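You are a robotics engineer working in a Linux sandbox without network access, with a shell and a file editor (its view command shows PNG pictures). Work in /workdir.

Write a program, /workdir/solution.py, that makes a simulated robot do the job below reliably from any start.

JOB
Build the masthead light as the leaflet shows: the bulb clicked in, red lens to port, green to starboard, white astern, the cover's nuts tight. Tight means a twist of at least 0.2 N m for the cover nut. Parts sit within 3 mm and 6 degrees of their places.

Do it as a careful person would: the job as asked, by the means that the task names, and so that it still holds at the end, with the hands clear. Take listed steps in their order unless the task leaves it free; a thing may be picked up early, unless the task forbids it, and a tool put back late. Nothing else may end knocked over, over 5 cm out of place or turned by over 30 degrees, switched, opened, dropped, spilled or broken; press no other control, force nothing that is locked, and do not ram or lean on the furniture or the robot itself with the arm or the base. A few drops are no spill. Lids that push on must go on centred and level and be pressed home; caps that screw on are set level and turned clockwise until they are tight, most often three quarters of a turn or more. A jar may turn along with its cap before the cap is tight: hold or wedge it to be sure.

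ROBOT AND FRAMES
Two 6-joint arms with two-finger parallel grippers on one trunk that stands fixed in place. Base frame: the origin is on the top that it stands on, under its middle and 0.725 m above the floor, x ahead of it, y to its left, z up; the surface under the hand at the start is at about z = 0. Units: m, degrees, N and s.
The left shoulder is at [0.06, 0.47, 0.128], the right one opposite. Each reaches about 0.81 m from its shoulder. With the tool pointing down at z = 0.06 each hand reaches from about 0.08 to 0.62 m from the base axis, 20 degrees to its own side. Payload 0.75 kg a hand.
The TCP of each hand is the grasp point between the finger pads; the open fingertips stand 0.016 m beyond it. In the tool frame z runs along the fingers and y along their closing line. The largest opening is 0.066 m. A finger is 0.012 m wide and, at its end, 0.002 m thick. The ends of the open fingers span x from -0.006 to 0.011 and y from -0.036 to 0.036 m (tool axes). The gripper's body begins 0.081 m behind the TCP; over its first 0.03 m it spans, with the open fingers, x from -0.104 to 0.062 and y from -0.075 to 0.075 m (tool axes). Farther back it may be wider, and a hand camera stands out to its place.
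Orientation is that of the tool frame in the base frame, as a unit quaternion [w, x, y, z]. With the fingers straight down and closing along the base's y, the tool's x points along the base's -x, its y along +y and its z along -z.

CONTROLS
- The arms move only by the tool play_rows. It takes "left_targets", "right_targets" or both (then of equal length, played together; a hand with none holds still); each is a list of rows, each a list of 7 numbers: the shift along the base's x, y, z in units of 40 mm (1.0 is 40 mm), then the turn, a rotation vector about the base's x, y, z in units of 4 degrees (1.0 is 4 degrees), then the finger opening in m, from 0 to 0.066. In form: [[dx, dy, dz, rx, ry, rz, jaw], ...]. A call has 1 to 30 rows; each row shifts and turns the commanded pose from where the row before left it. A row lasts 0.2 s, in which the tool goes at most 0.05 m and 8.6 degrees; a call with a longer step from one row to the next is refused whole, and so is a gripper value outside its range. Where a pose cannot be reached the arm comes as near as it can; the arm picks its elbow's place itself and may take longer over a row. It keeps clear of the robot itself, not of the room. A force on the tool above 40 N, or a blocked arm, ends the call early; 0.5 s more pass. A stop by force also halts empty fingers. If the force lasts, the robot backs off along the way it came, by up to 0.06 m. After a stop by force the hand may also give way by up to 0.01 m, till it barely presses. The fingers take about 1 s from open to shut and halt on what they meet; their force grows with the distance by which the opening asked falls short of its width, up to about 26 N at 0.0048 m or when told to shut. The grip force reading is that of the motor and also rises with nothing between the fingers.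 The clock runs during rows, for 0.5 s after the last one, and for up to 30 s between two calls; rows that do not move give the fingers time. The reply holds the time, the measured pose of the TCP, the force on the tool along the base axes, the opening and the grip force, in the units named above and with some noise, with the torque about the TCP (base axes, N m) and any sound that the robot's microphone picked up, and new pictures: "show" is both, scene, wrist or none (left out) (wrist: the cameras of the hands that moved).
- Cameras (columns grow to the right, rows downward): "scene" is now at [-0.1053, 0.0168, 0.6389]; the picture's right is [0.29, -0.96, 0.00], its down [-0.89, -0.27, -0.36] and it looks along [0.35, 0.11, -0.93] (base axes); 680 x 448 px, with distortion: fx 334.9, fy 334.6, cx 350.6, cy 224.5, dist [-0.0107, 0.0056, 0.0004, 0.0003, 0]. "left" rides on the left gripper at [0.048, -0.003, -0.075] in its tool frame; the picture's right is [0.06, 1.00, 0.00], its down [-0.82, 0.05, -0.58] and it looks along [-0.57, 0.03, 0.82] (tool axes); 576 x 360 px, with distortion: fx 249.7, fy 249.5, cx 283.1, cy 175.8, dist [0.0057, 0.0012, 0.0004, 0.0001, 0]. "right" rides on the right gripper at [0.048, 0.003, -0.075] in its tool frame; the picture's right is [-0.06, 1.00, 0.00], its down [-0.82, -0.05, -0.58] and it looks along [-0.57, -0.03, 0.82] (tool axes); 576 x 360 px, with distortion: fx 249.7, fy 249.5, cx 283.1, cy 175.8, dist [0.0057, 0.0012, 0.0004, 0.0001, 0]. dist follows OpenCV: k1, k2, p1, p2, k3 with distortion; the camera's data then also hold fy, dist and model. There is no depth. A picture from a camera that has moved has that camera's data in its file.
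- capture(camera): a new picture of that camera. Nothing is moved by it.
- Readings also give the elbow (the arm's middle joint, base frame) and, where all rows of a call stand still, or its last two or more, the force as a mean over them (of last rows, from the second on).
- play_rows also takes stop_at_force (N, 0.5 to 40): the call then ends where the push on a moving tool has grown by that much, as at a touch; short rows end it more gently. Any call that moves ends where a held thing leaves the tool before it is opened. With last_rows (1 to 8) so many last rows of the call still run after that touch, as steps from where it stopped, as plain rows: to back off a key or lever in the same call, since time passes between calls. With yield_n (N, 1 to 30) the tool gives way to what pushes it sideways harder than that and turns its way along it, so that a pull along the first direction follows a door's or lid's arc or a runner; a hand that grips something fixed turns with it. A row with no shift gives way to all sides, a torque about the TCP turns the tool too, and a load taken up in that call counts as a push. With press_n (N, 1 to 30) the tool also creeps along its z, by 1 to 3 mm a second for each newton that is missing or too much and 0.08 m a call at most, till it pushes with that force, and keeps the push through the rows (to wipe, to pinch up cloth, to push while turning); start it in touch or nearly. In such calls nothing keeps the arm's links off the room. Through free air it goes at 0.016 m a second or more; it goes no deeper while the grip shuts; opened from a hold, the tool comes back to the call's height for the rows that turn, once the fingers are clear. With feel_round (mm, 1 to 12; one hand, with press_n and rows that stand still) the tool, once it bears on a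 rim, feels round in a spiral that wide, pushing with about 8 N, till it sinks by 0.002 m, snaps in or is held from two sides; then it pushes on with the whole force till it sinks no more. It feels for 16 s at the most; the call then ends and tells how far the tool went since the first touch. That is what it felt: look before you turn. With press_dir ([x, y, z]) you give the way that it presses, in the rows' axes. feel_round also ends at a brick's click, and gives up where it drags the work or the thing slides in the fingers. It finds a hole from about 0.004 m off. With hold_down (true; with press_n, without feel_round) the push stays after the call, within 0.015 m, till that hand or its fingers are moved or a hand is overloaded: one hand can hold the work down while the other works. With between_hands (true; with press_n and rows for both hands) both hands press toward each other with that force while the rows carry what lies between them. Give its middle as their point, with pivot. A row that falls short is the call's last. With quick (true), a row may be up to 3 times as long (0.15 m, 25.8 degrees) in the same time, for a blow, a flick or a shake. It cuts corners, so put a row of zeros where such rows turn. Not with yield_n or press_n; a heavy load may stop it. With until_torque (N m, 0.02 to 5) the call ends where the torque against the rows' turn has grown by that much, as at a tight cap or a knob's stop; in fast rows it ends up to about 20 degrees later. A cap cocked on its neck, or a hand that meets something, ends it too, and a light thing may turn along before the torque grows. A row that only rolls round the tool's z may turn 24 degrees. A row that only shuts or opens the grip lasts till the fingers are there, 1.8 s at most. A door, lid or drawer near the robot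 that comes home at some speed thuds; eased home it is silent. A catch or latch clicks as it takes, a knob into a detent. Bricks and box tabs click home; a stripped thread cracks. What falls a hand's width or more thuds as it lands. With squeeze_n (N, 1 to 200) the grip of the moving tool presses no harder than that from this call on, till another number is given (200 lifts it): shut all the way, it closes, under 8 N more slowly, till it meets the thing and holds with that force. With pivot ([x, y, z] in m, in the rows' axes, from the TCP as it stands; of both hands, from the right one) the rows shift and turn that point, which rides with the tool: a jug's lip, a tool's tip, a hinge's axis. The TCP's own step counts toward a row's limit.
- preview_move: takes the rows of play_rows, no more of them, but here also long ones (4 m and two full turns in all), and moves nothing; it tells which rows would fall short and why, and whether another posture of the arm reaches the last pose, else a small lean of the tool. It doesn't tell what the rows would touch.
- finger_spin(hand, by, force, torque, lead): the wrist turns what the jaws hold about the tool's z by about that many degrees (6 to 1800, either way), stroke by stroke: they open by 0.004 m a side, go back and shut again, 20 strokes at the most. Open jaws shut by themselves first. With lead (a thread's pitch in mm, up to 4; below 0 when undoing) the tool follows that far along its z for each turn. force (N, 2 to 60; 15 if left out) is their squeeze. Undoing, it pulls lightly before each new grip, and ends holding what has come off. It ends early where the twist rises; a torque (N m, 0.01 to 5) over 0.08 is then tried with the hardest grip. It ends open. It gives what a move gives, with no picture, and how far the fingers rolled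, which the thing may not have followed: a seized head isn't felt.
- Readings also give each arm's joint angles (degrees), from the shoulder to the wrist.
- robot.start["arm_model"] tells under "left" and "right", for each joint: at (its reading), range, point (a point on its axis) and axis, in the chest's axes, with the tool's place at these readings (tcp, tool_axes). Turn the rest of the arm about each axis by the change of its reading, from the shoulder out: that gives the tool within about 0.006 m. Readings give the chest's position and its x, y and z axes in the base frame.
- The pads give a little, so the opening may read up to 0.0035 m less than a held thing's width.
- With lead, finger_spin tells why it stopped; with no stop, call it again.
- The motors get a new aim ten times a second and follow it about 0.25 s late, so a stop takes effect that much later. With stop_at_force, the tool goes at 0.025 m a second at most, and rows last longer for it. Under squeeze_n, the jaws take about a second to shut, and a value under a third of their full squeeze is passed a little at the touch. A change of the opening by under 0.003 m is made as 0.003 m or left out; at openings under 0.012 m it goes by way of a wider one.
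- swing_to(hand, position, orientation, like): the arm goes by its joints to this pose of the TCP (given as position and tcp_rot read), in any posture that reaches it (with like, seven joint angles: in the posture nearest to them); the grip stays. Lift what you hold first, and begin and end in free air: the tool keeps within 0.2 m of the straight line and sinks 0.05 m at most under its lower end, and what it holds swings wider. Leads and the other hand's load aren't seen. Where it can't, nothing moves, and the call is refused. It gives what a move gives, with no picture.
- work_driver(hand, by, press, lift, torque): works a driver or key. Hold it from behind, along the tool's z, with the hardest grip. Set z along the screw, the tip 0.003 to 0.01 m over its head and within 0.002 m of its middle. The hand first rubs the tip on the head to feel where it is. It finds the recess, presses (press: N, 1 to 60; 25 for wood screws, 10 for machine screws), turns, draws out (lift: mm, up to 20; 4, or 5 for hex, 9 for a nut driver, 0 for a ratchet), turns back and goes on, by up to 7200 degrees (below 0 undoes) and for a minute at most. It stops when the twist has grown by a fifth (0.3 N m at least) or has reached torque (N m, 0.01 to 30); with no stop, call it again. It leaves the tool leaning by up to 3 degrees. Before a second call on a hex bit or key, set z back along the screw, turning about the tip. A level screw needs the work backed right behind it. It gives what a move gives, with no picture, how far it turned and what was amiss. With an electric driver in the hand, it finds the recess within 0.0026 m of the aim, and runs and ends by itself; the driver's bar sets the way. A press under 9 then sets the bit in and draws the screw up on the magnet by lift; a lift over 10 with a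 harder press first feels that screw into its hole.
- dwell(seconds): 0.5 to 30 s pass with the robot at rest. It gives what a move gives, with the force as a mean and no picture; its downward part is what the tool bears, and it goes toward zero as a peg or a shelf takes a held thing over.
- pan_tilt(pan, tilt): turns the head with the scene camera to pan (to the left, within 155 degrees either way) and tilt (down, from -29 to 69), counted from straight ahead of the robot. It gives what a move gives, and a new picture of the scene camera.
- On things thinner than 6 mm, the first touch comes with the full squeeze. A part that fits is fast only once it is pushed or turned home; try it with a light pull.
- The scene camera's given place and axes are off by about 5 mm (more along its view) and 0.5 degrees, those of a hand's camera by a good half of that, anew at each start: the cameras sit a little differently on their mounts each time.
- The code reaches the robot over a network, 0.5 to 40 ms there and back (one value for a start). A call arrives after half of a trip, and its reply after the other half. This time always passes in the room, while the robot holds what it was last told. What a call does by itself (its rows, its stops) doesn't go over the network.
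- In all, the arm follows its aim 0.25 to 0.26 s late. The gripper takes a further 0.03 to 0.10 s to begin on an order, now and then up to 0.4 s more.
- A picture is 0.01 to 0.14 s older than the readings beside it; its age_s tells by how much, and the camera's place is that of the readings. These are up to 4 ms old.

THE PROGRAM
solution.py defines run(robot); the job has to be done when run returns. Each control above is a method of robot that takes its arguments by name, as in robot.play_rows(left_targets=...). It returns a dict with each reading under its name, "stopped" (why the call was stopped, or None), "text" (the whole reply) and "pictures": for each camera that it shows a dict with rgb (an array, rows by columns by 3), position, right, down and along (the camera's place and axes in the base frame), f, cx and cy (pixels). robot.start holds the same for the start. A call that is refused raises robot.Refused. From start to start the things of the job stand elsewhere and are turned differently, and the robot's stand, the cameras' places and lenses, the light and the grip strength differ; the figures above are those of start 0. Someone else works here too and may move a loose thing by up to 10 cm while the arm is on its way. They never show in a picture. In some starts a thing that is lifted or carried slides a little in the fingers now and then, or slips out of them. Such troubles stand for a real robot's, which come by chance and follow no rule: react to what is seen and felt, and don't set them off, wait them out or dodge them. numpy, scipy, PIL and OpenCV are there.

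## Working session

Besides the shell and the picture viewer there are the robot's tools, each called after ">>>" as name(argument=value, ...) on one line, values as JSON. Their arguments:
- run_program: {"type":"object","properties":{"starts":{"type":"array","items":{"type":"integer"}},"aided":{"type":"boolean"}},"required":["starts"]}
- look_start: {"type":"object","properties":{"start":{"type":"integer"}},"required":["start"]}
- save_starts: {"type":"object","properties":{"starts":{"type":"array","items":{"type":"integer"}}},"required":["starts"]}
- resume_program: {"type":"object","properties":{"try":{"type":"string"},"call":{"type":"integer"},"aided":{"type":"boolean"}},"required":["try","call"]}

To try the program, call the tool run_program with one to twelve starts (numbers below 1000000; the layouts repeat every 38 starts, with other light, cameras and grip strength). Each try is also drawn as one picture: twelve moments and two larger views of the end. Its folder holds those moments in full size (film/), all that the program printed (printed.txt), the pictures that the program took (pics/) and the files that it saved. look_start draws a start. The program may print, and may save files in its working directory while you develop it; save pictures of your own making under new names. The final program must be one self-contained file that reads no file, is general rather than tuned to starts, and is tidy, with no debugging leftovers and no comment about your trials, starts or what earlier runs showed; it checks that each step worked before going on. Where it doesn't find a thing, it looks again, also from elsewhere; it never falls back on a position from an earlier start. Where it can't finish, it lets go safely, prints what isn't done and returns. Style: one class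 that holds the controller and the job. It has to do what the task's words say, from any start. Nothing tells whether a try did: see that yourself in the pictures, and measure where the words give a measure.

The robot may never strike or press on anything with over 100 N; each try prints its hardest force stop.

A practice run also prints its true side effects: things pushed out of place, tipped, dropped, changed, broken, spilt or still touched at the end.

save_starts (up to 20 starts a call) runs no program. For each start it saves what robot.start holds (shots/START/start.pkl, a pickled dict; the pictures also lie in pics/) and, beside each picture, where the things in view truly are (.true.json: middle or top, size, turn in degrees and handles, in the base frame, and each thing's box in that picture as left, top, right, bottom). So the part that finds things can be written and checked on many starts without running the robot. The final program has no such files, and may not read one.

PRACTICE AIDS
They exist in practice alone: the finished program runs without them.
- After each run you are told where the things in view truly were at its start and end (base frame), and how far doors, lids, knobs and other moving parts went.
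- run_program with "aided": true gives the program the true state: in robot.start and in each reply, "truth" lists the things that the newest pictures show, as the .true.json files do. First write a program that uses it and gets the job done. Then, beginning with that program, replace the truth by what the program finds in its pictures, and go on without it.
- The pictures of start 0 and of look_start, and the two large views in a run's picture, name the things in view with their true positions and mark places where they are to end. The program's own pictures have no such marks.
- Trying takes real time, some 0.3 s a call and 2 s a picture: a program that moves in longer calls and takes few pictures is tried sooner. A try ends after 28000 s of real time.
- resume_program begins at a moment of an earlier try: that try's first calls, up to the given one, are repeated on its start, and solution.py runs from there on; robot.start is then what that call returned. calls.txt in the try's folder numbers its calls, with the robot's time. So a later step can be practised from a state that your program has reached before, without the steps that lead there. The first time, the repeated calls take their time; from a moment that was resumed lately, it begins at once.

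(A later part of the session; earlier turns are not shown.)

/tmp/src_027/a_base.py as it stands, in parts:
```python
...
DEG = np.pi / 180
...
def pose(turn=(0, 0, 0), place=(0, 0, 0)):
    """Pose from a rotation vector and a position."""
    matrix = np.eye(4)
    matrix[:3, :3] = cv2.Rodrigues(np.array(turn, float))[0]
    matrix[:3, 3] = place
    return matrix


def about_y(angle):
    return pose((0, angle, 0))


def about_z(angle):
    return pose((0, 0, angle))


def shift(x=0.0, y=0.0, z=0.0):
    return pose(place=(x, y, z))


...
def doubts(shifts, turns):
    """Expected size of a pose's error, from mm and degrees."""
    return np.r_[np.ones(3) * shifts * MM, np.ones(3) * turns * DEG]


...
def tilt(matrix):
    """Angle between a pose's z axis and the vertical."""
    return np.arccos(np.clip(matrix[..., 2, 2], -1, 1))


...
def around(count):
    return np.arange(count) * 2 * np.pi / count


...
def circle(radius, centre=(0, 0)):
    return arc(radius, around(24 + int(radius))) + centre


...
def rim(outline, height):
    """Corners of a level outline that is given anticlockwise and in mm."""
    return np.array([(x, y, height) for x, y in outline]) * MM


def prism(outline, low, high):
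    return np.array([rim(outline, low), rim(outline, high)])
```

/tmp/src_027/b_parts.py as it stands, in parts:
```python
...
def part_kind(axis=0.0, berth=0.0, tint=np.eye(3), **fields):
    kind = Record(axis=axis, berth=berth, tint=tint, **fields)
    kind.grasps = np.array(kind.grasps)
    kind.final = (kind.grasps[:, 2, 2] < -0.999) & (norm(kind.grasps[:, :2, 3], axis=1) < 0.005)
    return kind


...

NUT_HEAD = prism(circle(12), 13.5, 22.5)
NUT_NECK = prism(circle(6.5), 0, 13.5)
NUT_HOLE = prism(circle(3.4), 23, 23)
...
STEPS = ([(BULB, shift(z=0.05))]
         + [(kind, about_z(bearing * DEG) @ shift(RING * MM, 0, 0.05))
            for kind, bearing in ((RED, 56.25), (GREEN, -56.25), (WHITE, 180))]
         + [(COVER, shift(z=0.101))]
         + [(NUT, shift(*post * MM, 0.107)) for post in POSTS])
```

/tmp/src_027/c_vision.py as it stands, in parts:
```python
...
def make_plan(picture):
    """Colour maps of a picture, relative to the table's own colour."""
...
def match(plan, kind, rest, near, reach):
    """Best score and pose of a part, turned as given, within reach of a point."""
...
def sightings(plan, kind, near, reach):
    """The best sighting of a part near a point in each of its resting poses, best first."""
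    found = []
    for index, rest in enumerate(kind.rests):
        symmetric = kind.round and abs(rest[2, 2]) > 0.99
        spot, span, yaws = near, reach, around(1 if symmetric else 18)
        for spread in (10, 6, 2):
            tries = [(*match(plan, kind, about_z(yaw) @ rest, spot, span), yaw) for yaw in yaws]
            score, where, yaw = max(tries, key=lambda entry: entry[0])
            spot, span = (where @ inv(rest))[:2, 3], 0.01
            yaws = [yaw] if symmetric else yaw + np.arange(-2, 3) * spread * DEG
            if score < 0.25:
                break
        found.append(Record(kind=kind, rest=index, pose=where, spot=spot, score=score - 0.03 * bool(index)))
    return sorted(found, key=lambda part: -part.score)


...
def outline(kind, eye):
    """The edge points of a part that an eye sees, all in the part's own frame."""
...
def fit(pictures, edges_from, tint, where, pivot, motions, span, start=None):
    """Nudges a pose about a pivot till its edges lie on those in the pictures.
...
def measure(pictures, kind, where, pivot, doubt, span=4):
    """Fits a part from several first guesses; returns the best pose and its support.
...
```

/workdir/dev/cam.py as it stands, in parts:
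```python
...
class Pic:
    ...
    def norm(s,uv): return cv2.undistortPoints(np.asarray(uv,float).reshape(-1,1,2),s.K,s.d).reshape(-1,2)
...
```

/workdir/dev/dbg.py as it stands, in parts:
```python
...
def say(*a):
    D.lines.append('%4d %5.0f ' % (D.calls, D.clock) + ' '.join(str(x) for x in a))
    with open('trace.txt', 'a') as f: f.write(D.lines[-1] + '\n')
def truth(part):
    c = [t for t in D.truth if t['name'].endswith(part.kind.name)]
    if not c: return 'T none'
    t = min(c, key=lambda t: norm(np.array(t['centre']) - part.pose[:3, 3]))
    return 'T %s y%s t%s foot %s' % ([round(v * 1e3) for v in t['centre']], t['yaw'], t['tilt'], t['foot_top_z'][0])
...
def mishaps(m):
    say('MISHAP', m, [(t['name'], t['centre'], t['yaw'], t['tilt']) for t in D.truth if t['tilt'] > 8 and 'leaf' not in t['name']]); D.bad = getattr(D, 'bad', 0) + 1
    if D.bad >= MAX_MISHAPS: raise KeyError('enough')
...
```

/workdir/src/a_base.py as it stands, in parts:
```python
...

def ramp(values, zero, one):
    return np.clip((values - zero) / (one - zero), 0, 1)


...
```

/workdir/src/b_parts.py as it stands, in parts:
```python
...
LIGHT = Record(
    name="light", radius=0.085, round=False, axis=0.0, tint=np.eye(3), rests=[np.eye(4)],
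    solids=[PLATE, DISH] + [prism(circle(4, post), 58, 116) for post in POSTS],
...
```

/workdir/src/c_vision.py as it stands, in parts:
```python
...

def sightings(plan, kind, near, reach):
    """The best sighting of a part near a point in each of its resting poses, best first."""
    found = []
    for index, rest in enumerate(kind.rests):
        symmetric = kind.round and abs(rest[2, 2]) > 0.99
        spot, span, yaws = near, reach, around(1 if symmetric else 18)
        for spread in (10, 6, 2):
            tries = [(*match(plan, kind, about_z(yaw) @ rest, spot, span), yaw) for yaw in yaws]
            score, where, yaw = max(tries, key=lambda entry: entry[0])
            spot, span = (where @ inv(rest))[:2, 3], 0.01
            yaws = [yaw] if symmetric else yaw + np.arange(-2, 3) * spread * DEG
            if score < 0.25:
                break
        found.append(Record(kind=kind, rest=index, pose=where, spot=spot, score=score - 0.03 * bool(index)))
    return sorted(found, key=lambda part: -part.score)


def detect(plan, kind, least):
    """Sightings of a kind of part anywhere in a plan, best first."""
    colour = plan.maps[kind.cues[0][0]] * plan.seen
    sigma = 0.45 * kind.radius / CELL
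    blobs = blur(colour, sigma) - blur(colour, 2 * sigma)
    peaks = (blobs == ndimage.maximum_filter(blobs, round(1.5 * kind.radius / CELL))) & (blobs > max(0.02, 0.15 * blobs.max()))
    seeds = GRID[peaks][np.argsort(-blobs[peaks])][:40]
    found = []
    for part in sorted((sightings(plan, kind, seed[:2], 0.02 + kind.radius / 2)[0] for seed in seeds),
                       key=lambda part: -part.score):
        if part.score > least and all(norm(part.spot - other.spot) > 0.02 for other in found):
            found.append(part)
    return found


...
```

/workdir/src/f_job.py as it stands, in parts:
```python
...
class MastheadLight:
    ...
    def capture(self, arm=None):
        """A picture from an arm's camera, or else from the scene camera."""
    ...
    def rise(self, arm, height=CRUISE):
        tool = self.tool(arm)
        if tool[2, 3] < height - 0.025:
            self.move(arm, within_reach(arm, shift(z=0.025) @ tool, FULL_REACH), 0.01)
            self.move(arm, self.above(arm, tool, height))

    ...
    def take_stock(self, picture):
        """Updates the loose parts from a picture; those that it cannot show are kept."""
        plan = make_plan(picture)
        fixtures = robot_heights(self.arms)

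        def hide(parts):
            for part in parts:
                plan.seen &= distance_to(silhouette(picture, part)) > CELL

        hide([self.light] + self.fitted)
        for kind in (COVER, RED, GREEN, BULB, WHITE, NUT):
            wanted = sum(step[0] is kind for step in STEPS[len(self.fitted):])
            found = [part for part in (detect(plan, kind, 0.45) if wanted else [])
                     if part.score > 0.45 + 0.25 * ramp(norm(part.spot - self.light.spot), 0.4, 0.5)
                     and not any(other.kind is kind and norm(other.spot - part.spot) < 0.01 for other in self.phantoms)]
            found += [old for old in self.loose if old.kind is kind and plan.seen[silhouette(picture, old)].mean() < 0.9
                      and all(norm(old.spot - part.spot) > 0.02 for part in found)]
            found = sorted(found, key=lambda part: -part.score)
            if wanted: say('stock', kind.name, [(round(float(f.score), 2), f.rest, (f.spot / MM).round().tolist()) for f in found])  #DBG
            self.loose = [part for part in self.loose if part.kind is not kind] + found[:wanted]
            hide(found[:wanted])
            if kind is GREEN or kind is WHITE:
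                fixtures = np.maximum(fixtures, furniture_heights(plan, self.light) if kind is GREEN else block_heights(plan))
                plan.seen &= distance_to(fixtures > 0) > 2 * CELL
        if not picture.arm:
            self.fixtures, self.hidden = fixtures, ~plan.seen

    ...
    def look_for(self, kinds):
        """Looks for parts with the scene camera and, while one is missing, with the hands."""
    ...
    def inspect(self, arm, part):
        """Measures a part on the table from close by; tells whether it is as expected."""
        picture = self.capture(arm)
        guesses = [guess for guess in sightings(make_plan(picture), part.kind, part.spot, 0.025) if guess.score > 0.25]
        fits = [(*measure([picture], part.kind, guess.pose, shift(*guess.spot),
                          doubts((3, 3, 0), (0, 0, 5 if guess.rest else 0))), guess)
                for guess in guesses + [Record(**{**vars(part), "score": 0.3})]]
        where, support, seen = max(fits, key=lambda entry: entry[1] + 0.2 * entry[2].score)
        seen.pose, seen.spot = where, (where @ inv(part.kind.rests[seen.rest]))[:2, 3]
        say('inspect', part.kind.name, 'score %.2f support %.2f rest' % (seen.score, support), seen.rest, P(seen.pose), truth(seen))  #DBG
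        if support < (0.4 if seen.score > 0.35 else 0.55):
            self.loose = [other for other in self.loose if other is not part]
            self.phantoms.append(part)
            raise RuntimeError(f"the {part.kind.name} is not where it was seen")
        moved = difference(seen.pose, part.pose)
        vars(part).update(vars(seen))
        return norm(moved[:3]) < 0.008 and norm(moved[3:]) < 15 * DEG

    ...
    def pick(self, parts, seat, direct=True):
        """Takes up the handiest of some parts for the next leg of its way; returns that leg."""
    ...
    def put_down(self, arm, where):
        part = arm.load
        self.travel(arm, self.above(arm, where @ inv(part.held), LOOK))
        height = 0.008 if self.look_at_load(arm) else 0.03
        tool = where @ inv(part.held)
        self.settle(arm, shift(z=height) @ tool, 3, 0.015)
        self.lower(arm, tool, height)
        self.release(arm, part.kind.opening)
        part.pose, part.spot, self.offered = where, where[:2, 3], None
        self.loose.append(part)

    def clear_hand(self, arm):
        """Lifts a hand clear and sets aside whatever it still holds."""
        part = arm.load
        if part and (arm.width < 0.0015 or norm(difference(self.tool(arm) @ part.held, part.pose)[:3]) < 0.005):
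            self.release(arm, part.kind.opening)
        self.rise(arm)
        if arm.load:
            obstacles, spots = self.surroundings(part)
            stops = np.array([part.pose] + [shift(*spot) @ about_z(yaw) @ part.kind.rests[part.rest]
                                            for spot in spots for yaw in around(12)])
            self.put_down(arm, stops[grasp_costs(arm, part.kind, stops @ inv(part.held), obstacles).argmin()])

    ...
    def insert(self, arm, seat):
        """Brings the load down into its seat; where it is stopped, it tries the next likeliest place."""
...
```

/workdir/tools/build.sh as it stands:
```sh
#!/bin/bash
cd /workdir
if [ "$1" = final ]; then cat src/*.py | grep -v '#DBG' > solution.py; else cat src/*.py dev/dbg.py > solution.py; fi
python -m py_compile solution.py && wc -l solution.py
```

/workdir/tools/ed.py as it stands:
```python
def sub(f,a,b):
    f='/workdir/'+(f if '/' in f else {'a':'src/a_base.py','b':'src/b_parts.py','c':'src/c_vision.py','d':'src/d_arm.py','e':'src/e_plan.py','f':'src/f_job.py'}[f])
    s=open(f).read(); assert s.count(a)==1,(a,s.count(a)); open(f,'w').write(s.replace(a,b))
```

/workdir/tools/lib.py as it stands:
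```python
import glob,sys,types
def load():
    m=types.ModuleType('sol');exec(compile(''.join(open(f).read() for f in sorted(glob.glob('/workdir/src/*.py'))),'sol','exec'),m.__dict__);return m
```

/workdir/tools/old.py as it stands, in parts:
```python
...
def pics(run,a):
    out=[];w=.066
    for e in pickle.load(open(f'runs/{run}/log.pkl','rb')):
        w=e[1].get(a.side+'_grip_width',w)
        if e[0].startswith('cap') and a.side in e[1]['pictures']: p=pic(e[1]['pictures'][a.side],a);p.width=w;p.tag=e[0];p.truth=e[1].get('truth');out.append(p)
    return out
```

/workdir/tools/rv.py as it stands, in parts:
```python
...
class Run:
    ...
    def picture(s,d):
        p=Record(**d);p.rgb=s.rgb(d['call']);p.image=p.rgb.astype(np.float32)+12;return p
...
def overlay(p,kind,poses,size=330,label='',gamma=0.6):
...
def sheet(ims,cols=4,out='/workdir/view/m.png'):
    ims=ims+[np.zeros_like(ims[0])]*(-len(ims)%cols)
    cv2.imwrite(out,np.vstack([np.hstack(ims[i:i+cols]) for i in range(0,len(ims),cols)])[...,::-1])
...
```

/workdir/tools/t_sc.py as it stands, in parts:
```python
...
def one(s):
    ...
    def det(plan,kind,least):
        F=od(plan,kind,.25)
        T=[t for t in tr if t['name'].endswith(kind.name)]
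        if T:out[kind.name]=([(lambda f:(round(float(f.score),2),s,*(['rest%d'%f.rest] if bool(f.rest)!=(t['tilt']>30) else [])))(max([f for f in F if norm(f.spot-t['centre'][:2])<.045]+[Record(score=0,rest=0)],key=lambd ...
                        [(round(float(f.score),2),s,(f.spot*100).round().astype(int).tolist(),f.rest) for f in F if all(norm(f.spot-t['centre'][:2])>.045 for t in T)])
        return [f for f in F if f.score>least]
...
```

View /workdir/view/m.png

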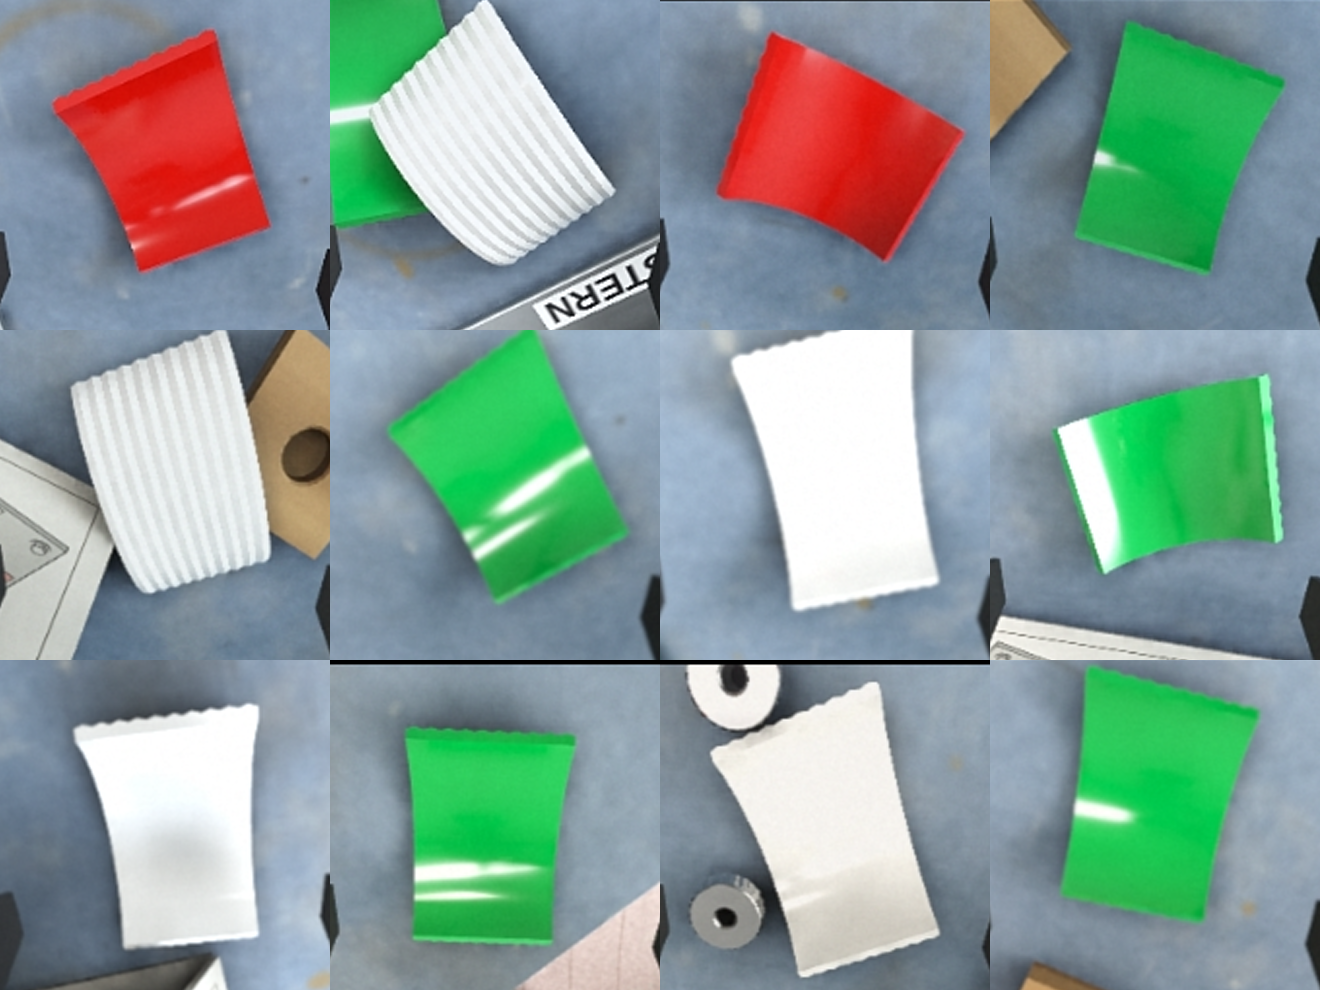

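```bash
cd /workdir; cp -r src /tmp/src_029; cat > /tmp/e.py <<'E'
import sys;sys.path.insert(0,'tools')
from ed import sub
sub('b','''NUT = part_kind(
    name="nut", radius=0.014, round=True, width=0.0235, opening=0.038, entry=0.0125, inside=0.0085,
    solids=[NUT_HEAD, NUT_NECK], rims=[NUT_HEAD[0], rim(circle(11.7), 23.6), NUT_HOLE[1]], walls=[NUT_HEAD], rests=[np.eye(4)],
    cues=[("plain", [prism(circle(12), 20, 23)]), ("dark", [NUT_HOLE])],
    grasps=grasps(around(18), range(-40, 41, 10), 7))
''','''NUT_FLIP = shift(z=0.023) @ about_y(np.pi)
NUT = part_kind(
    name="nut", radius=0.014, round=True, width=0.0235, opening=0.038, entry=0.0125, inside=0.0085,
    solids=[NUT_HEAD, NUT_NECK], walls=[NUT_HEAD, NUT_NECK],
    rims=[NUT_HEAD[0], rim(circle(11.7), 23.6), NUT_NECK[0], *prism(circle(3.4), 0, 23)],
    rests=[np.eye(4), shift(-0.0145, 0, 0.012) @ about_y(90 * DEG), shift(-0.013, 0, 0.006) @ about_y(66 * DEG),
           NUT_FLIP],
    cues=[("plain", [prism(circle(12), 20, 23)]), ("dark", [prism(circle(3.4), 23, 23)])],
    fallen=[("plain", [NUT_HEAD, NUT_NECK])],
    grasps=(grasps(around(18), range(-50, 51, 10), 7) + grasps(around(18), (-110, -90, -70, 70, 90, 110), 11)
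            + grasps(around(18), (-45, -20, 0, 20, 45), 2.5, NUT_FLIP)))
''')
sub('b','''NUT_HOLE = prism(circle(3.4), 23, 23)
''','')
sub('b','''def part_kind(axis=0.0, berth=0.0, tint=np.eye(3), **fields):
    kind = Record(axis=axis, berth=berth, tint=tint, **fields)
''','''def part_kind(axis=0.0, berth=0.0, tint=np.eye(3), fallen=None, **fields):
    kind = Record(axis=axis, berth=berth, tint=tint, fallen=fallen or fields["cues"], **fields)
''')
sub('c','for colour, solids in kind.cues:','for colour, solids in kind.fallen if rest[2, 2] < 0.99 else kind.cues:')
E
python /tmp/e.py; cat > tools/t_nut.py <<'E'
import sys;sys.path.insert(0,'/workdir/tools')
from rv import *
from multiprocessing import Pool
cv2.setNumThreads(1)
cases=[]
for n in sorted(glob.glob('/workdir/runs/029*')):
    for l in open(n+'/trace.txt'):
        if 'LOOK' in l and 'nut' in l: t=eval(l.split('LOOK')[1]);cases.append((n[14:],int(l.split()[0]),np.array(t['centre'][:2]),t['tilt'],t['yaw']))
import re
for n in ['027_start34','028_start8','028_start14','028_start19','028_start21','029_start27','029_start30']:
    k=0
    for l in open(f'/workdir/runs/{n}/trace.txt'):
        m=re.search(r'inspect nut.*\((\S+) (\S+) .* T \[(.*)\] y(\S+) t(\d+)',l)
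        if m:
            spot=np.array([float(m[1]),float(m[2])])/1e3;real=norm(spot-np.array(eval(m[3]))[:2]/1e3)<.025;k+=1
            if k<=4 or int(m[5]) or not real: cases.append((n,int(l.split()[0]),spot,int(m[5]) if real else -1,float(m[4])))
def one(c):
    n,call,spot,tl,yaw=c;r=Run(n);p=r.picture(r.pics[call]);t=time.time()
    G=sorted(sightings(make_plan(p),NUT,spot,.025),key=lambda g:g.rest)
    F=[measure([p],NUT,g.pose,shift(*g.spot),doubts((3,3,0),(0,0,12 if g.rest in(1,2) else 0))) for g in G]
    b=int(np.argmax([f[1] for f in F]))
    print(n,call,'tilt',tl,'yaw',yaw,'score',np.array([g.score for g in G]),'supp',np.array([f[1] for f in F]),'best',b,'yaws',[round(np.arctan2(T[1,2],T[0,2])/DEG) for T in (G[1].pose,G[2].pose,F[1][0],F[2][0])],'%.1f'%(time.time()-t),flush=True)
    return overlay(p,NUT,[F[b][0]],220,'%s t%d r%d %.2f'%(call,tl,b,F[b][1]),1) if tl else None
sheet([i for i in Pool(2).map(one,cases) if i is not None][:24],6)
E
python tools/t_nut.py | sort -k4,4n
```

```text
028_start8 673 tilt -1 yaw 117.0 score [0.15 0.18 0.18 0.18] supp [0.08 0.18 0.05 0.06] best 1 yaws [0, 0, -5, 2] 2.6
027_start34 434 tilt 0 yaw 115.0 score [0.89 0.87 0.89 0.87] supp [0.84 0.41 0.55 0.43] best 0 yaws [126, 130, 123, 126] 2.1
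027_start34 436 tilt 0 yaw 115.0 score [0.9  0.86 0.88 0.86] supp [0.79 0.39 0.53 0.31] best 0 yaws [124, 130, 113, 137] 2.3
027_start34 463 tilt 0 yaw 125.0 score [0.92 0.86 0.87 0.9 ] supp [0.78 0.38 0.57 0.48] best 0 yaws [80, -140, 86, -122] 2.5
027_start34 466 tilt 0 yaw 125.0 score [0.92 0.87 0.88 0.89] supp [0.81 0.39 0.5  0.34] best 0 yaws [70, -126, 80, -137] 2.3
028_start14 409 tilt 0 yaw 24.0 score [0.93 0.87 0.89 0.91] supp [0.81 0.29 0.47 0.4 ] best 0 yaws [-88, 94, -88, 80] 2.5
028_start14 412 tilt 0 yaw 24.0 score [0.93 0.87 0.89 0.89] supp [0.69 0.31 0.45 0.27] best 0 yaws [-108, 100, -103, 104] 2.3
028_start14 517 tilt 0 yaw 48.0 score [0.93 0.86 0.88 0.9 ] supp [0.88 0.37 0.56 0.39] best 0 yaws [70, -110, 70, -115] 2.4
028_start14 519 tilt 0 yaw 48.0 score [0.93 0.87 0.89 0.89] supp [0.77 0.37 0.5  0.36] best 0 yaws [70, -120, 61, -118] 2.3
028_start19 381 tilt 0 yaw -20.0 score [0.93 0.86 0.89 0.9 ] supp [0.89 0.4  0.56 0.44] best 0 yaws [-82, 144, -66, 141] 2.6
028_start19 384 tilt 0 yaw -20.0 score [0.92 0.87 0.89 0.89] supp [0.82 0.39 0.51 0.35] best 0 yaws [-70, 94, -77, 108] 2.6
028_start19 487 tilt 0 yaw -143.0 score [0.93 0.86 0.88 0.9 ] supp [0.89 0.42 0.51 0.38] best 0 yaws [0, 82, 1, 94] 3.0
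028_start19 490 tilt 0 yaw -143.0 score [0.92 0.86 0.89 0.89] supp [0.86 0.38 0.47 0.32] best 0 yaws [-70, 74, -70, 74] 2.4
028_start21 447 tilt 0 yaw -140.0 score [0.93 0.86 0.89 0.9 ] supp [0.81 0.36 0.52 0.38] best 0 yaws [-72, 116, -83, 115] 2.3
028_start21 450 tilt 0 yaw -140.0 score [0.93 0.87 0.9  0.89] supp [0.75 0.34 0.49 0.37] best 0 yaws [-80, 126, -80, 119] 2.5
028_start21 558 tilt 0 yaw 139.0 score [0.94 0.86 0.89 0.9 ] supp [0.87 0.45 0.52 0.38] best 0 yaws [-20, 142, 3, 120] 2.6
028_start21 562 tilt 0 yaw 139.0 score [0.93 0.87 0.89 0.9 ] supp [0.73 0.32 0.47 0.34] best 0 yaws [-66, 80, -50, 89] 2.6
028_start8 413 tilt 0 yaw 10.0 score [0.93 0.86 0.89 0.91] supp [0.88 0.34 0.53 0.41] best 0 yaws [-60, 116, -65, 122] 2.3
028_start8 415 tilt 0 yaw 10.0 score [0.92 0.86 0.89 0.89] supp [0.9  0.34 0.45 0.35] best 0 yaws [-54, 92, -51, 86] 2.6
028_start8 533 tilt 0 yaw -68.0 score [0.93 0.86 0.88 0.89] supp [0.75 0.42 0.59 0.46] best 0 yaws [174, 26, 174, 3] 2.6
028_start8 535 tilt 0 yaw -68.0 score [0.93 0.86 0.89 0.89] supp [0.78 0.41 0.45 0.38] best 0 yaws [156, 30, 124, 23] 2.2
029_start27 211 tilt 0 yaw 126.0 score [0.93 0.86 0.88 0.89] supp [0.85 0.46 0.59 0.46] best 0 yaws [66, -72, 80, -90] 2.5
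029_start27 214 tilt 0 yaw 126.0 score [0.93 0.87 0.89 0.89] supp [0.78 0.38 0.46 0.38] best 0 yaws [58, -114, 25, -114] 2.7
029_start27 233 tilt 0 yaw 33.0 score [0.93 0.87 0.89 0.9 ] supp [0.87 0.45 0.5  0.35] best 0 yaws [-66, 80, -74, 66] 2.5
029_start27 236 tilt 0 yaw 33.0 score [0.93 0.87 0.89 0.89] supp [0.81 0.43 0.46 0.35] best 0 yaws [-110, 100, -106, 111] 2.3
029_start30 213 tilt 0 yaw 166.0 score [0.93 0.86 0.89 0.9 ] supp [0.84 0.37 0.56 0.45] best 0 yaws [-64, 110, -67, 128] 2.3
029_start30 216 tilt 0 yaw 166.0 score [0.93 0.87 0.89 0.89] supp [0.84 0.38 0.46 0.34] best 0 yaws [-64, 126, -77, 128] 2.2
029_start30 237 tilt 0 yaw -44.0 score [0.92 0.86 0.88 0.9 ] supp [0.81 0.37 0.51 0.41] best 0 yaws [92, -140, 111, -131] 2.7
029_start30 239 tilt 0 yaw -44.0 score [0.91 0.85 0.87 0.88] supp [0.79 0.37 0.42 0.29] best 0 yaws [100, -106, 135, -113] 2.7
029_start30 356 tilt 66 yaw -125.0 score [0.48 0.63 0.63 0.62] supp [0.43 0.52 0.52 0.49] best 1 yaws [66, 64, 61, 64] 2.0
029_start30 360 tilt 66 yaw -125.0 score [0.45 0.65 0.63 0.63] supp [0.41 0.45 0.38 0.43] best 1 yaws [-90, 6, -89, -2] 2.4
029_start30 366 tilt 66 yaw -125.0 score [0.46 0.65 0.67 0.63] supp [0.48 0.44 0.66 0.49] best 2 yaws [36, 156, 60, 169] 2.7
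027_start34 741 tilt 90 yaw -175.0 score [0.73 0.87 0.87 0.84] supp [0.51 0.6  0.53 0.57] best 1 yaws [-90, -84, -86, -78] 2.6
027_start34 743 tilt 90 yaw -175.0 score [0.67 0.86 0.87 0.84] supp [0.37 0.62 0.53 0.47] best 1 yaws [-90, -94, -88, -88] 2.4
027_start34 762 tilt 90 yaw -177.0 score [0.71 0.86 0.87 0.83] supp [0.5  0.54 0.5  0.54] best 3 yaws [-90, -84, -85, -93] 2.5
027_start34 765 tilt 90 yaw -177.0 score [0.71 0.87 0.88 0.84] supp [0.45 0.57 0.5  0.47] best 1 yaws [-90, -90, -85, -91] 2.5
027_start34 785 tilt 90 yaw -179.0 score [0.65 0.88 0.86 0.82] supp [0.52 0.61 0.5  0.44] best 1 yaws [-90, -100, -89, -103] 2.4
027_start34 787 tilt 90 yaw -179.0 score [0.56 0.85 0.84 0.79] supp [0.49 0.67 0.49 0.37] best 1 yaws [-92, -104, -90, -131] 2.4
029_start27 327 tilt 90 yaw 80.0 score [0.66 0.86 0.83 0.82] supp [0.61 0.68 0.61 0.6 ] best 1 yaws [-10, -10, 20, -2] 2.0
029_start27 331 tilt 90 yaw 80.0 score [0.57 0.85 0.87 0.83] supp [0.48 0.65 0.5  0.52] best 1 yaws [-10, -10, -9, -18] 2.1
029_start27 337 tilt 90 yaw 80.0 score [0.61 0.86 0.84 0.81] supp [0.43 0.63 0.54 0.46] best 1 yaws [-10, 104, -10, 101] 2.2
029_start26 299 tilt 180 yaw -108.0 score [0.9  0.84 0.85 0.88] supp [0.65 0.49 0.49 0.81] best 3 yaws [-116, 110, -124, 111] 2.0
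029_start30 322 tilt 180 yaw -166.0 score [0.89 0.84 0.85 0.88] supp [0.7  0.58 0.53 0.83] best 3 yaws [4, -104, -23, -108] 2.6
029_start30 326 tilt 180 yaw -166.0 score [0.89 0.85 0.85 0.88] supp [0.69 0.42 0.52 0.89] best 3 yaws [0, 130, 18, 139] 2.8
029_start30 332 tilt 180 yaw -166.0 score [0.85 0.82 0.83 0.86] supp [0.6  0.4  0.55 0.75] best 3 yaws [-90, -20, -93, -42] 2.2
029_start30 339 tilt 180 yaw -58.0 score [0.92 0.85 0.87 0.9 ] supp [0.66 0.51 0.58 0.82] best 3 yaws [-68, 50, -81, 63] 1.9
029_start30 343 tilt 180 yaw -58.0 score [0.9  0.86 0.87 0.89] supp [0.7  0.49 0.52 0.87] best 3 yaws [-166, 48, -167, 49] 1.7
029_start30 349 tilt 180 yaw -58.0 score [0.88 0.84 0.84 0.88] supp [0.6  0.45 0.53 0.74] best 3 yaws [-52, -162, -40, -168] 1.9
029_start31 312 tilt 180 yaw 63.0 score [0.89 0.82 0.84 0.87] supp [0.67 0.54 0.61 0.89] best 3 yaws [60, -114, 36, -114] 2.7
029_start31 316 tilt 180 yaw 63.0 score [0.89 0.85 0.85 0.88] supp [0.69 0.46 0.61 0.75] best 3 yaws [180, -160, 176, -163] 2.5
029_start31 322 tilt 180 yaw 63.0 score [0.88 0.85 0.85 0.88] supp [0.6  0.53 0.59 0.77] best 3 yaws [132, -136, 169, -121] 2.5
```

View /workdir/view/m.png

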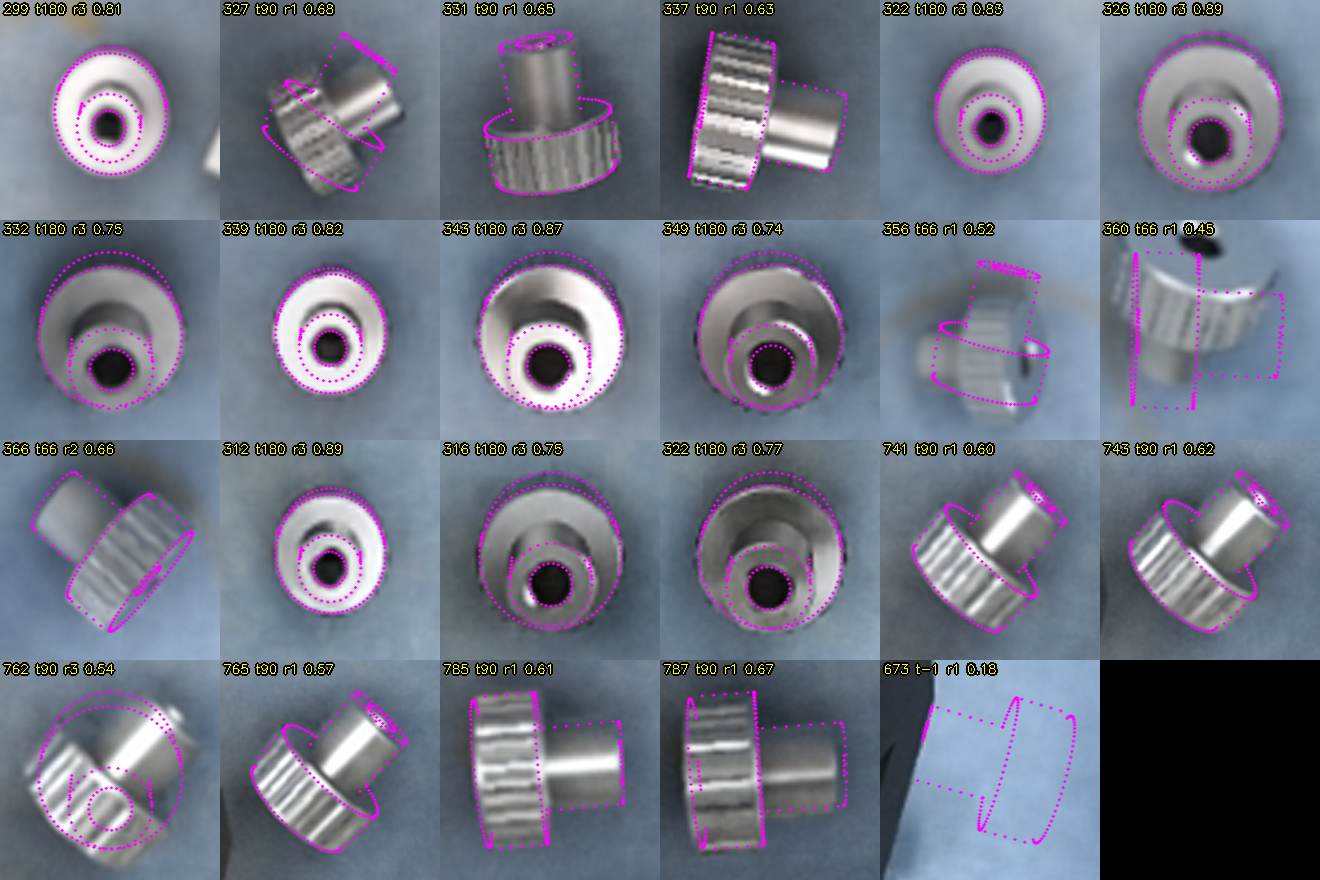

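```bash
cd /workdir; cat > /tmp/t2.py <<'E'
src=open('/workdir/tools/t_nut.py').read();exec(src[:src.index('def one')])
cases=[c for c in cases if c[3] in (66,90)]
TY={'029_start30':(2,169),'027_start34':(1,-87),'029_start27':(1,-10)}
data=[]
for n,call,spot,tl,yaw in cases:
    r=Run(n);p=r.picture(r.pics[call]);rest,y=TY[n]
    if n=='029_start30': y=160
    T=match(make_plan(p),NUT,about_z(y*DEG)@NUT.rests[rest],spot,.025)[1]
    T,s=measure([p],NUT,T,shift(*(T@inv(NUT.rests[rest]))[:2,3]),doubts((3,3,0),(0,0,8)));data.append((p,T));print(n,call,round(s,2),np.arctan2(T[1,2],T[0,2])/DEG)
def ev(v):
    top,hb,ne,rn,rh,rt=v
    NUT.rims=[rim(circle(rh),hb),rim(circle(rt),top),rim(circle(rn),ne),*prism(circle(3.4),0,23)];NUT.walls=NUT.solids=[prism(circle(rh),hb,22.5),prism(circle(rn),ne,hb)]
    return np.array([fit([p],lambda e:outline(NUT,e),NUT.tint,T,shift(*T[:2,3]),np.diag(doubts((3,3,0),(0,0,8)))[[0,1,5]],2)[1] for p,T in data])
v=np.array([23.6,13.5,0,6.5,12,11.7]);print(ev(v).mean())
for i in range(6):
    R=[(round(ev(v+d*np.eye(6)[i]).mean(),3),d) for d in (-1.2,-.8,-.4,0,.4,.8,1.2)];print(i,[float(a) for a,b in R]);v[i]+=max(R)[1]
print(v,ev(v))
E
python /tmp/t2.py
```

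```text
029_start27 327 0.66 -12.500087648068876
029_start27 331 0.65 -9.429212673153707
029_start27 337 0.63 -9.406076637143057
029_start30 356 0.79 169.8137868263202
029_start30 360 0.72 171.76971755071662
029_start30 366 0.65 168.76690815893792
027_start34 741 0.59 -86.79640933076217
027_start34 743 0.61 -87.81389847733907
027_start34 762 0.53 -85.47028393919075
027_start34 765 0.57 -85.28039284818594
027_start34 785 0.61 -88.94203075117518
027_start34 787 0.64 -90.27440420254759
0.6369549076318664
0 [0.594, 0.638, 0.652, 0.637, 0.621, 0.627, 0.593]
1 [0.71, 0.702, 0.679, 0.652, 0.615, 0.588, 0.573]
2 [0.669, 0.665, 0.679, 0.71, 0.732, 0.719, 0.682]
3 [0.722, 0.732, 0.737, 0.732, 0.737, 0.72, 0.708]
4 [0.716, 0.747, 0.748, 0.737, 0.718, 0.692, 0.654]
5 [0.722, 0.731, 0.747, 0.748, 0.74, 0.721, 0.697]
[23.2 12.3  0.4  6.9 11.6 11.7] [0.74 0.74 0.82 0.83 0.72 0.67 0.64 0.78 0.65 0.75 0.8  0.84]
```

```bash
cd /workdir; cat > /tmp/e.py <<'E'
import sys;sys.path.insert(0,'tools')
from ed import sub
sub('b','NUT_HEAD = prism(circle(12), 13.5, 22.5)','NUT_HEAD = prism(circle(12), 12.4, 22.5)')
sub('b','NUT_NECK = prism(circle(6.5), 0, 13.5)','NUT_NECK = prism(circle(6.7), 0.4, 12.4)')
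sub('b','rims=[NUT_HEAD[0], rim(circle(11.7), 23.6), NUT_NECK[0], *prism(circle(3.4), 0, 23)]','rims=[*prism(circle(11.7), 12.4, 23.5), NUT_NECK[0], *prism(circle(3.4), 0, 23)]')
s=open('src/f_job.py').read()
def between(a,b): return s[s.index(a):s.index(b)]
sub('f',between('''        picture = self.capture(arm)
        guesses =''',"        say('inspect'"),'''        seen, support = recognise(self.capture(arm), part)
''')
open('src/c_vision.py','a').write('''

def recognise(picture, part):
    """Measures a part in a close picture, however it rests on the table; returns it and its support."""
    kind, fits = part.kind, []
    guesses = [guess for guess in sightings(make_plan(picture), kind, part.spot, 0.025) if guess.score > 0.25]
    guesses.append(Record(**{**vars(part), "score": 0.3}))
    for guess in sorted(guesses, key=lambda guess: on_its_side(guess.pose)):
        lying, pivot = on_its_side(guess.pose), shift(*guess.spot)
        for yaw in around(10 if lying else 1):
            if not (lying and any(support > 0.7 and not on_its_side(where) for where, support, _ in fits)):
                fits.append((*measure([picture], kind, pivot @ about_z(yaw) @ inv(pivot) @ guess.pose, pivot,
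                                      doubts((3, 3, 0), (0, 0, 7 * lying))), guess))
    where, support, seen = max(fits, key=lambda entry: entry[1] + 0.2 * entry[2].score)
    seen.pose, seen.spot = where, (where @ inv(kind.rests[seen.rest]))[:2, 3]
    return seen, support
''')
sub('a','def ramp(','''def on_its_side(matrix):
    return abs(matrix[2, 2]) < 0.9


def ramp(''')
sub('c','kind.round and abs(rest[2, 2]) > 0.99','kind.round and not on_its_side(rest)')
s=open('tools/t_nut.py').read()
open('tools/t_nut.py','w').write(s[:s.index('def one')]+'''def one(c):
    n,call,spot,tl,yaw=c;r=Run(n);p=r.picture(r.pics[call]);t=time.time()
    g,s=recognise(p,Record(kind=NUT,pose=shift(*spot),spot=spot,rest=0));T=g.pose
    print(n,call,'tilt',tl,'yaw',yaw,'score %.2f supp %.2f'%(g.score,s),'rest',g.rest,round(np.arctan2(T[1,2],T[0,2])/DEG),'%.1f'%(time.time()-t),flush=True)
    return overlay(p,NUT,[T],220,'%s t%d r%d %.2f'%(call,tl,g.rest,s),1) if tl else None
sheet([i for i in Pool(2).map(one,cases,1) if i is not None][:24],6)
''')
E
python /tmp/e.py; python tools/t_nut.py | sort -k4,4n | awk '$4!=0 || $12!=0 || $10<0.74'
```

```text
028_start8 673 tilt -1 yaw 117.0 score 0.30 supp 0.06 rest 0 0 0.7
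028_start14 412 tilt 0 yaw 24.0 score 0.93 supp 0.67 rest 0 0 14.7
028_start21 450 tilt 0 yaw -140.0 score 0.93 supp 0.72 rest 0 0 1.7
028_start21 562 tilt 0 yaw 139.0 score 0.93 supp 0.70 rest 0 0 1.7
029_start30 356 tilt 66 yaw -125.0 score 0.62 supp 0.82 rest 2 167 14.0
029_start30 360 tilt 66 yaw -125.0 score 0.63 supp 0.74 rest 2 171 14.5
029_start30 366 tilt 66 yaw -125.0 score 0.67 supp 0.69 rest 2 166 14.5
027_start34 741 tilt 90 yaw -175.0 score 0.86 supp 0.64 rest 1 -84 14.1
027_start34 743 tilt 90 yaw -175.0 score 0.86 supp 0.75 rest 1 -84 13.6
027_start34 762 tilt 90 yaw -177.0 score 0.86 supp 0.62 rest 1 -85 13.1
027_start34 765 tilt 90 yaw -177.0 score 0.86 supp 0.69 rest 1 -87 13.2
027_start34 785 tilt 90 yaw -179.0 score 0.87 supp 0.78 rest 1 -91 14.2
027_start34 787 tilt 90 yaw -179.0 score 0.85 supp 0.85 rest 1 -90 14.2
029_start27 327 tilt 90 yaw 80.0 score 0.85 supp 0.79 rest 1 -14 13.1
029_start27 331 tilt 90 yaw 80.0 score 0.84 supp 0.73 rest 1 -11 13.5
029_start27 337 tilt 90 yaw 80.0 score 0.86 supp 0.77 rest 1 -9 13.7
029_start26 299 tilt 180 yaw -108.0 score 0.88 supp 0.80 rest 3 0 1.7
029_start30 322 tilt 180 yaw -166.0 score 0.88 supp 0.83 rest 3 0 1.6
029_start30 326 tilt 180 yaw -166.0 score 0.88 supp 0.91 rest 3 0 1.7
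029_start30 332 tilt 180 yaw -166.0 score 0.85 supp 0.81 rest 3 0 1.6
029_start30 339 tilt 180 yaw -58.0 score 0.90 supp 0.81 rest 3 0 1.6
029_start30 343 tilt 180 yaw -58.0 score 0.89 supp 0.87 rest 3 0 1.5
029_start30 349 tilt 180 yaw -58.0 score 0.87 supp 0.81 rest 3 0 1.5
029_start31 312 tilt 180 yaw 63.0 score 0.87 supp 0.89 rest 3 0 1.7
029_start31 316 tilt 180 yaw 63.0 score 0.88 supp 0.83 rest 3 0 1.5
029_start31 322 tilt 180 yaw 63.0 score 0.88 supp 0.80 rest 3 0 1.5
```

```bash
cd /workdir; cat > /tmp/e.py <<'E'
import sys;sys.path.insert(0,'tools')
from ed import sub
sub('c','''        found.append(Record(kind=kind, rest=index, pose=where, spot=spot, score=score - 0.03 * bool(index)))
''','''        found.append(Record(kind=kind, rest=index, pose=where, spot=spot, score=score * (kind.odds if index else 1)))
''')
sub('b','tint=np.eye(3), fallen=None, **fields):','tint=np.eye(3), fallen=None, odds=0.96, **fields):')
sub('b','fallen=fallen or fields["cues"], **fields','fallen=fallen or fields["cues"], odds=odds, **fields')
sub('b','''    fallen=[("plain", [NUT_HEAD, NUT_NECK])],''','''    fallen=[("plain", [NUT_HEAD, NUT_NECK])], odds=0.72,''')
sub('e','''for spot in spots for rest in kind.rests for yaw in around(12)]''','''for spot in spots for yaw in around(12)
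                 for rest in kind.rests[:2 if part.rest else 1]]''')
E
python /tmp/e.py; tools/build.sh final; time python tools/t_sc.py
```

```text
1384 solution.py
cover true [(0.86, 0), (0.86, 20), (0.86, 38), (0.87, 16), (0.87, 22), (0.87, 36), (0.88, 1)] wrong rest []
     false [(0.61, 23, [60, -15], 0), (0.6, 35, [57, -13], 0), (0.6, 33, [61, -10], 0), (0.6, 31, [59, -14], 0), (0.6, 27, [64, -2], 0), (0.6, 20, [55, -7], 0)]
red lens true [(0.82, 3), (0.83, 8), (0.83, 13), (0.83, 23), (0.83, 26), (0.83, 33), (0.83, 36)] wrong rest []
     false [(0.32, 9, [63, -4], 0), (0.32, 0, [44, 13], 0), (0.31, 5, [65, -3], 0), (0.3, 24, [49, 11], 0), (0.3, 12, [55, -2], 0), (0.29, 35, [56, -7], 0)]
green lens true [(0.75, 7), (0.75, 23), (0.75, 32), (0.76, 1), (0.76, 3), (0.77, 11), (0.77, 15)] wrong rest []
     false [(0.39, 33, [59, -13], 0), (0.39, 20, [52, -9], 0), (0.38, 12, [52, -9], 0), (0.37, 34, [57, -9], 0), (0.37, 19, [52, -4], 0), (0.37, 16, [54, -9], 0)]
bulb true [(0.57, 2), (0.59, 34, 'rest1'), (0.62, 6), (0.62, 17), (0.65, 1), (0.67, 32), (0.69, 21)] wrong rest [(0.59, 34, 'rest1')]
     false [(0.46, 15, [24, -44], 1), (0.45, 0, [29, 41], 1), (0.43, 38, [30, 43], 1), (0.4, 39, [-7, 15], 1), (0.36, 39, [35, -45], 1), (0.36, 19, [45, -42], 1)]
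white lens true [(0.0, 30), (0.39, 37), (0.7, 7), (0.71, 26), (0.71, 34), (0.72, 3), (0.72, 4)] wrong rest []
     false [(0.48, 22, [21, 24], 0), (0.44, 3, [52, 27], 0), (0.44, 3, [51, -8], 0), (0.42, 36, [61, -9], 0), (0.39, 17, [49, -16], 0), (0.39, 4, [58, 32], 0)]
nut true [(0.44, 28, 'rest2'), (0.63, 21), (0.65, 36), (0.66, 17), (0.67, 7), (0.7, 37), (0.73, 2)] wrong rest [(0.44, 28, 'rest2')]
     false [(0.67, 22, [29, -52], 0), (0.62, 36, [61, 34], 0), (0.62, 8, [14, -53], 0), (0.61, 39, [65, 56], 2), (0.61, 22, [65, 55], 0), (0.61, 3, [56, 32], 1)]
real	5m12.795s
user	10m14.913s
sys	0m2.345s
```

```bash
cd /workdir; cat > /tmp/e.py <<'E'
import sys;sys.path.insert(0,'tools')
from ed import sub
sub('c','''def sightings(plan, kind, near, reach):
    """The best sighting of a part near a point in each of its resting poses, best first."""
    found = []
    for index, rest in enumerate(kind.rests):''','''def resting(kind, where, score):
    """A part that rests on the table in a pose."""
    rest = min(kind.rests, key=lambda rest: abs(tilt(rest) - tilt(where)))
    return Record(kind=kind, pose=where, rest=rest, spot=(where @ inv(rest))[:2, 3], score=score)


def sightings(plan, kind, near, reach, odds=1.0):
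    """The best sighting of a part near a point in each of its resting poses, best first.

    odds weighs those in which it has fallen.
    """
    found = []
    for rest in kind.rests:''')
sub('c','''        found.append(Record(kind=kind, rest=index, pose=where, spot=spot, score=score * (kind.odds if index else 1)))
''','''        found.append(resting(kind, where, score if upright(rest) else score * odds))
''')
sub('c','0.02 + kind.radius / 2)[0] for seed','0.02 + kind.radius / 2, kind.odds)[0] for seed')
sub('c','kind.fallen if rest[2, 2] < 0.99 else kind.cues','kind.cues if upright(rest) else kind.fallen')
sub('c','''    guesses.append(Record(**{**vars(part), "score": 0.3}))
    for guess in sorted(guesses, key''','''    for guess in sorted(guesses + [resting(kind, part.pose, 0.3)], key''')
sub('c','''    where, support, seen = max(fits, key=lambda entry: entry[1] + 0.2 * entry[2].score)
    seen.pose, seen.spot = where, (where @ inv(kind.rests[seen.rest]))[:2, 3]
    return seen, support
''','''    where, support, score = max(fits, key=lambda entry: entry[1] + 0.2 * entry[2])
    return resting(kind, where, score), support
''')
sub('c','(0, 0, 7 * lying))), guess))','(0, 0, 7 * lying))), guess.score))')
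sub('a','def on_its_side(','''def upright(matrix):
    return matrix[2, 2] > 0.9


def on_its_side(''')
sub('b','round=False, axis=0.0, tint','round=False, axis=0.0, odds=1.0, tint')
sub('e','kind.rests[:2 if part.rest else 1]','kind.rests[:1 if upright(part.pose) else 2]')
sub('f','''        part.pose, part.spot, self.offered = where, where[:2, 3], None
        self.loose.append(part)
''','''        self.loose.append(resting(part.kind, where, part.score))
        self.offered = None
''')
sub('f','about_z(yaw) @ part.kind.rests[part.rest]','about_z(yaw) @ part.rest')
sub('f','f.rest, (f.spot','round(tilt(f.rest) / DEG), (f.spot')
sub('f',"support %.2f rest' % (seen.score, support), seen.rest,","support %.2f' % (seen.score, support),")
sub('tools/t_sc.py',"['rest%d'%f.rest] if bool(f.rest)!=","['fallen?'] if (not upright(f.rest))!=")
sub('tools/t_sc.py',"rest=0)","rest=np.eye(4))")
sub('tools/t_sc.py',"tolist(),f.rest)","tolist(),round(tilt(f.rest)/DEG))")
sub('tools/t_nut.py',"'rest',g.rest,","'rest',round(tilt(T)/DEG),")
sub('tools/t_nut.py',"tl,g.rest,s)","tl,tilt(T)/DEG,s)")
E
python /tmp/e.py; grep -n "\.rest\b" src/*.py | cut -c1-150; cat > dev/x_nut.py <<'E'
def exp(job):
    seat = job.light.pose @ STEPS[-1][1]
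    done = []
    for i in range(12):
        try:
            for a in job.arms: job.clear_hand(a)
            job.look_for([NUT])
            parts = [p for p in job.loose if p.kind is NUT and all(norm(p.spot - d) > 0.03 for d in done)]
            if not parts: break
            leg = job.pick(parts, seat)
            if leg.stop is None:
                done.append(leg.part.spot); say('UPRIGHT', truth(leg.part))
            else:
                job.put_down(leg.arm, leg.stop); job.rise(leg.arm); job.capture(leg.arm); say('PUT', truth(job.loose[-1]))
        except RuntimeError as e:
            mishaps(e)
E
python tools/exp.py 029_start30 dev/x_nut.py
```

```text
src/f_job.py:248:            if wanted: say('stock', kind.name, [(round(float(f.score), 2), round(tilt(f.rest) / DEG), (f.spot / MM).round().tolist())
src/f_job.py:427:            stops = np.array([part.pose] + [shift(*spot) @ about_z(yaw) @ part.rest
```

>>> resume_program(try="029_start30", call=366, aided=true)

```text
start 30: the program ran to its end; ended at 1032 s after 184 calls; force stops 0; side effects: none; picture: runs/030_start30/film.png
truly, at the start (base frame, m): red lens middle [0.238, 0.258, 0.025], turned -75.0 degrees; green lens middle [0.401, 0.203, 0.025], turned 32.0 degrees; white lens middle [0.438, -0.094, 0.025], turned -14.0 degrees; light cover middle [0.376, -0.244, 0.01], turned 83.0 degrees; led bulb middle [0.328, 0.166, 0.022], turned 36.0 degrees; cover nut middle [0.236, -0.105, 0.012], turned -44.0 degrees; cover nut middle [0.172, 0.121, 0.012], turned -171.0 degrees; cover nut middle [0.18, -0.031, 0.012], turned 166.0 degrees; bulb block middle [0.378, 0.37, 0.007], turned -90.0 degrees; leaflet middle [0.589, 0.131, 0.133], turned -91.0 degrees
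truly, at the end (base frame, m): red lens middle [0.233, 0.267, 0.025], turned -79.0 degrees; green lens middle [0.428, 0.222, 0.009], turned 113.0 degrees; white lens middle [0.489, -0.131, 0.012], turned -99.0 degrees; light cover middle [0.366, -0.245, 0.01], turned 84.0 degrees; led bulb middle [0.292, 0.166, 0.011], turned 97.0 degrees; cover nut middle [0.184, 0.2, 0.012], turned 76.0 degrees; cover nut middle [0.115, 0.14, 0.012], turned -58.0 degrees; cover nut middle [0.159, -0.023, 0.011], turned -129.0 degrees; leaflet middle [0.589, 0.131, 0.133], turned -91.0 degrees; liner cup middle [0.248, -0.47, 0.033], turned -90.0 degrees; catch pot middle [0.328, -0.63, 0.043], turned -90.0 degrees; bulb block middle [0.378, 0.37, 0.007], turned -90.0 degrees; leaflet middle [0.595, -0.67, 0.133], turned -90.0 degrees; rim seal middle [0.248, -0.83, 0.007], turned -90.0 degrees
KeyError('enough')
```

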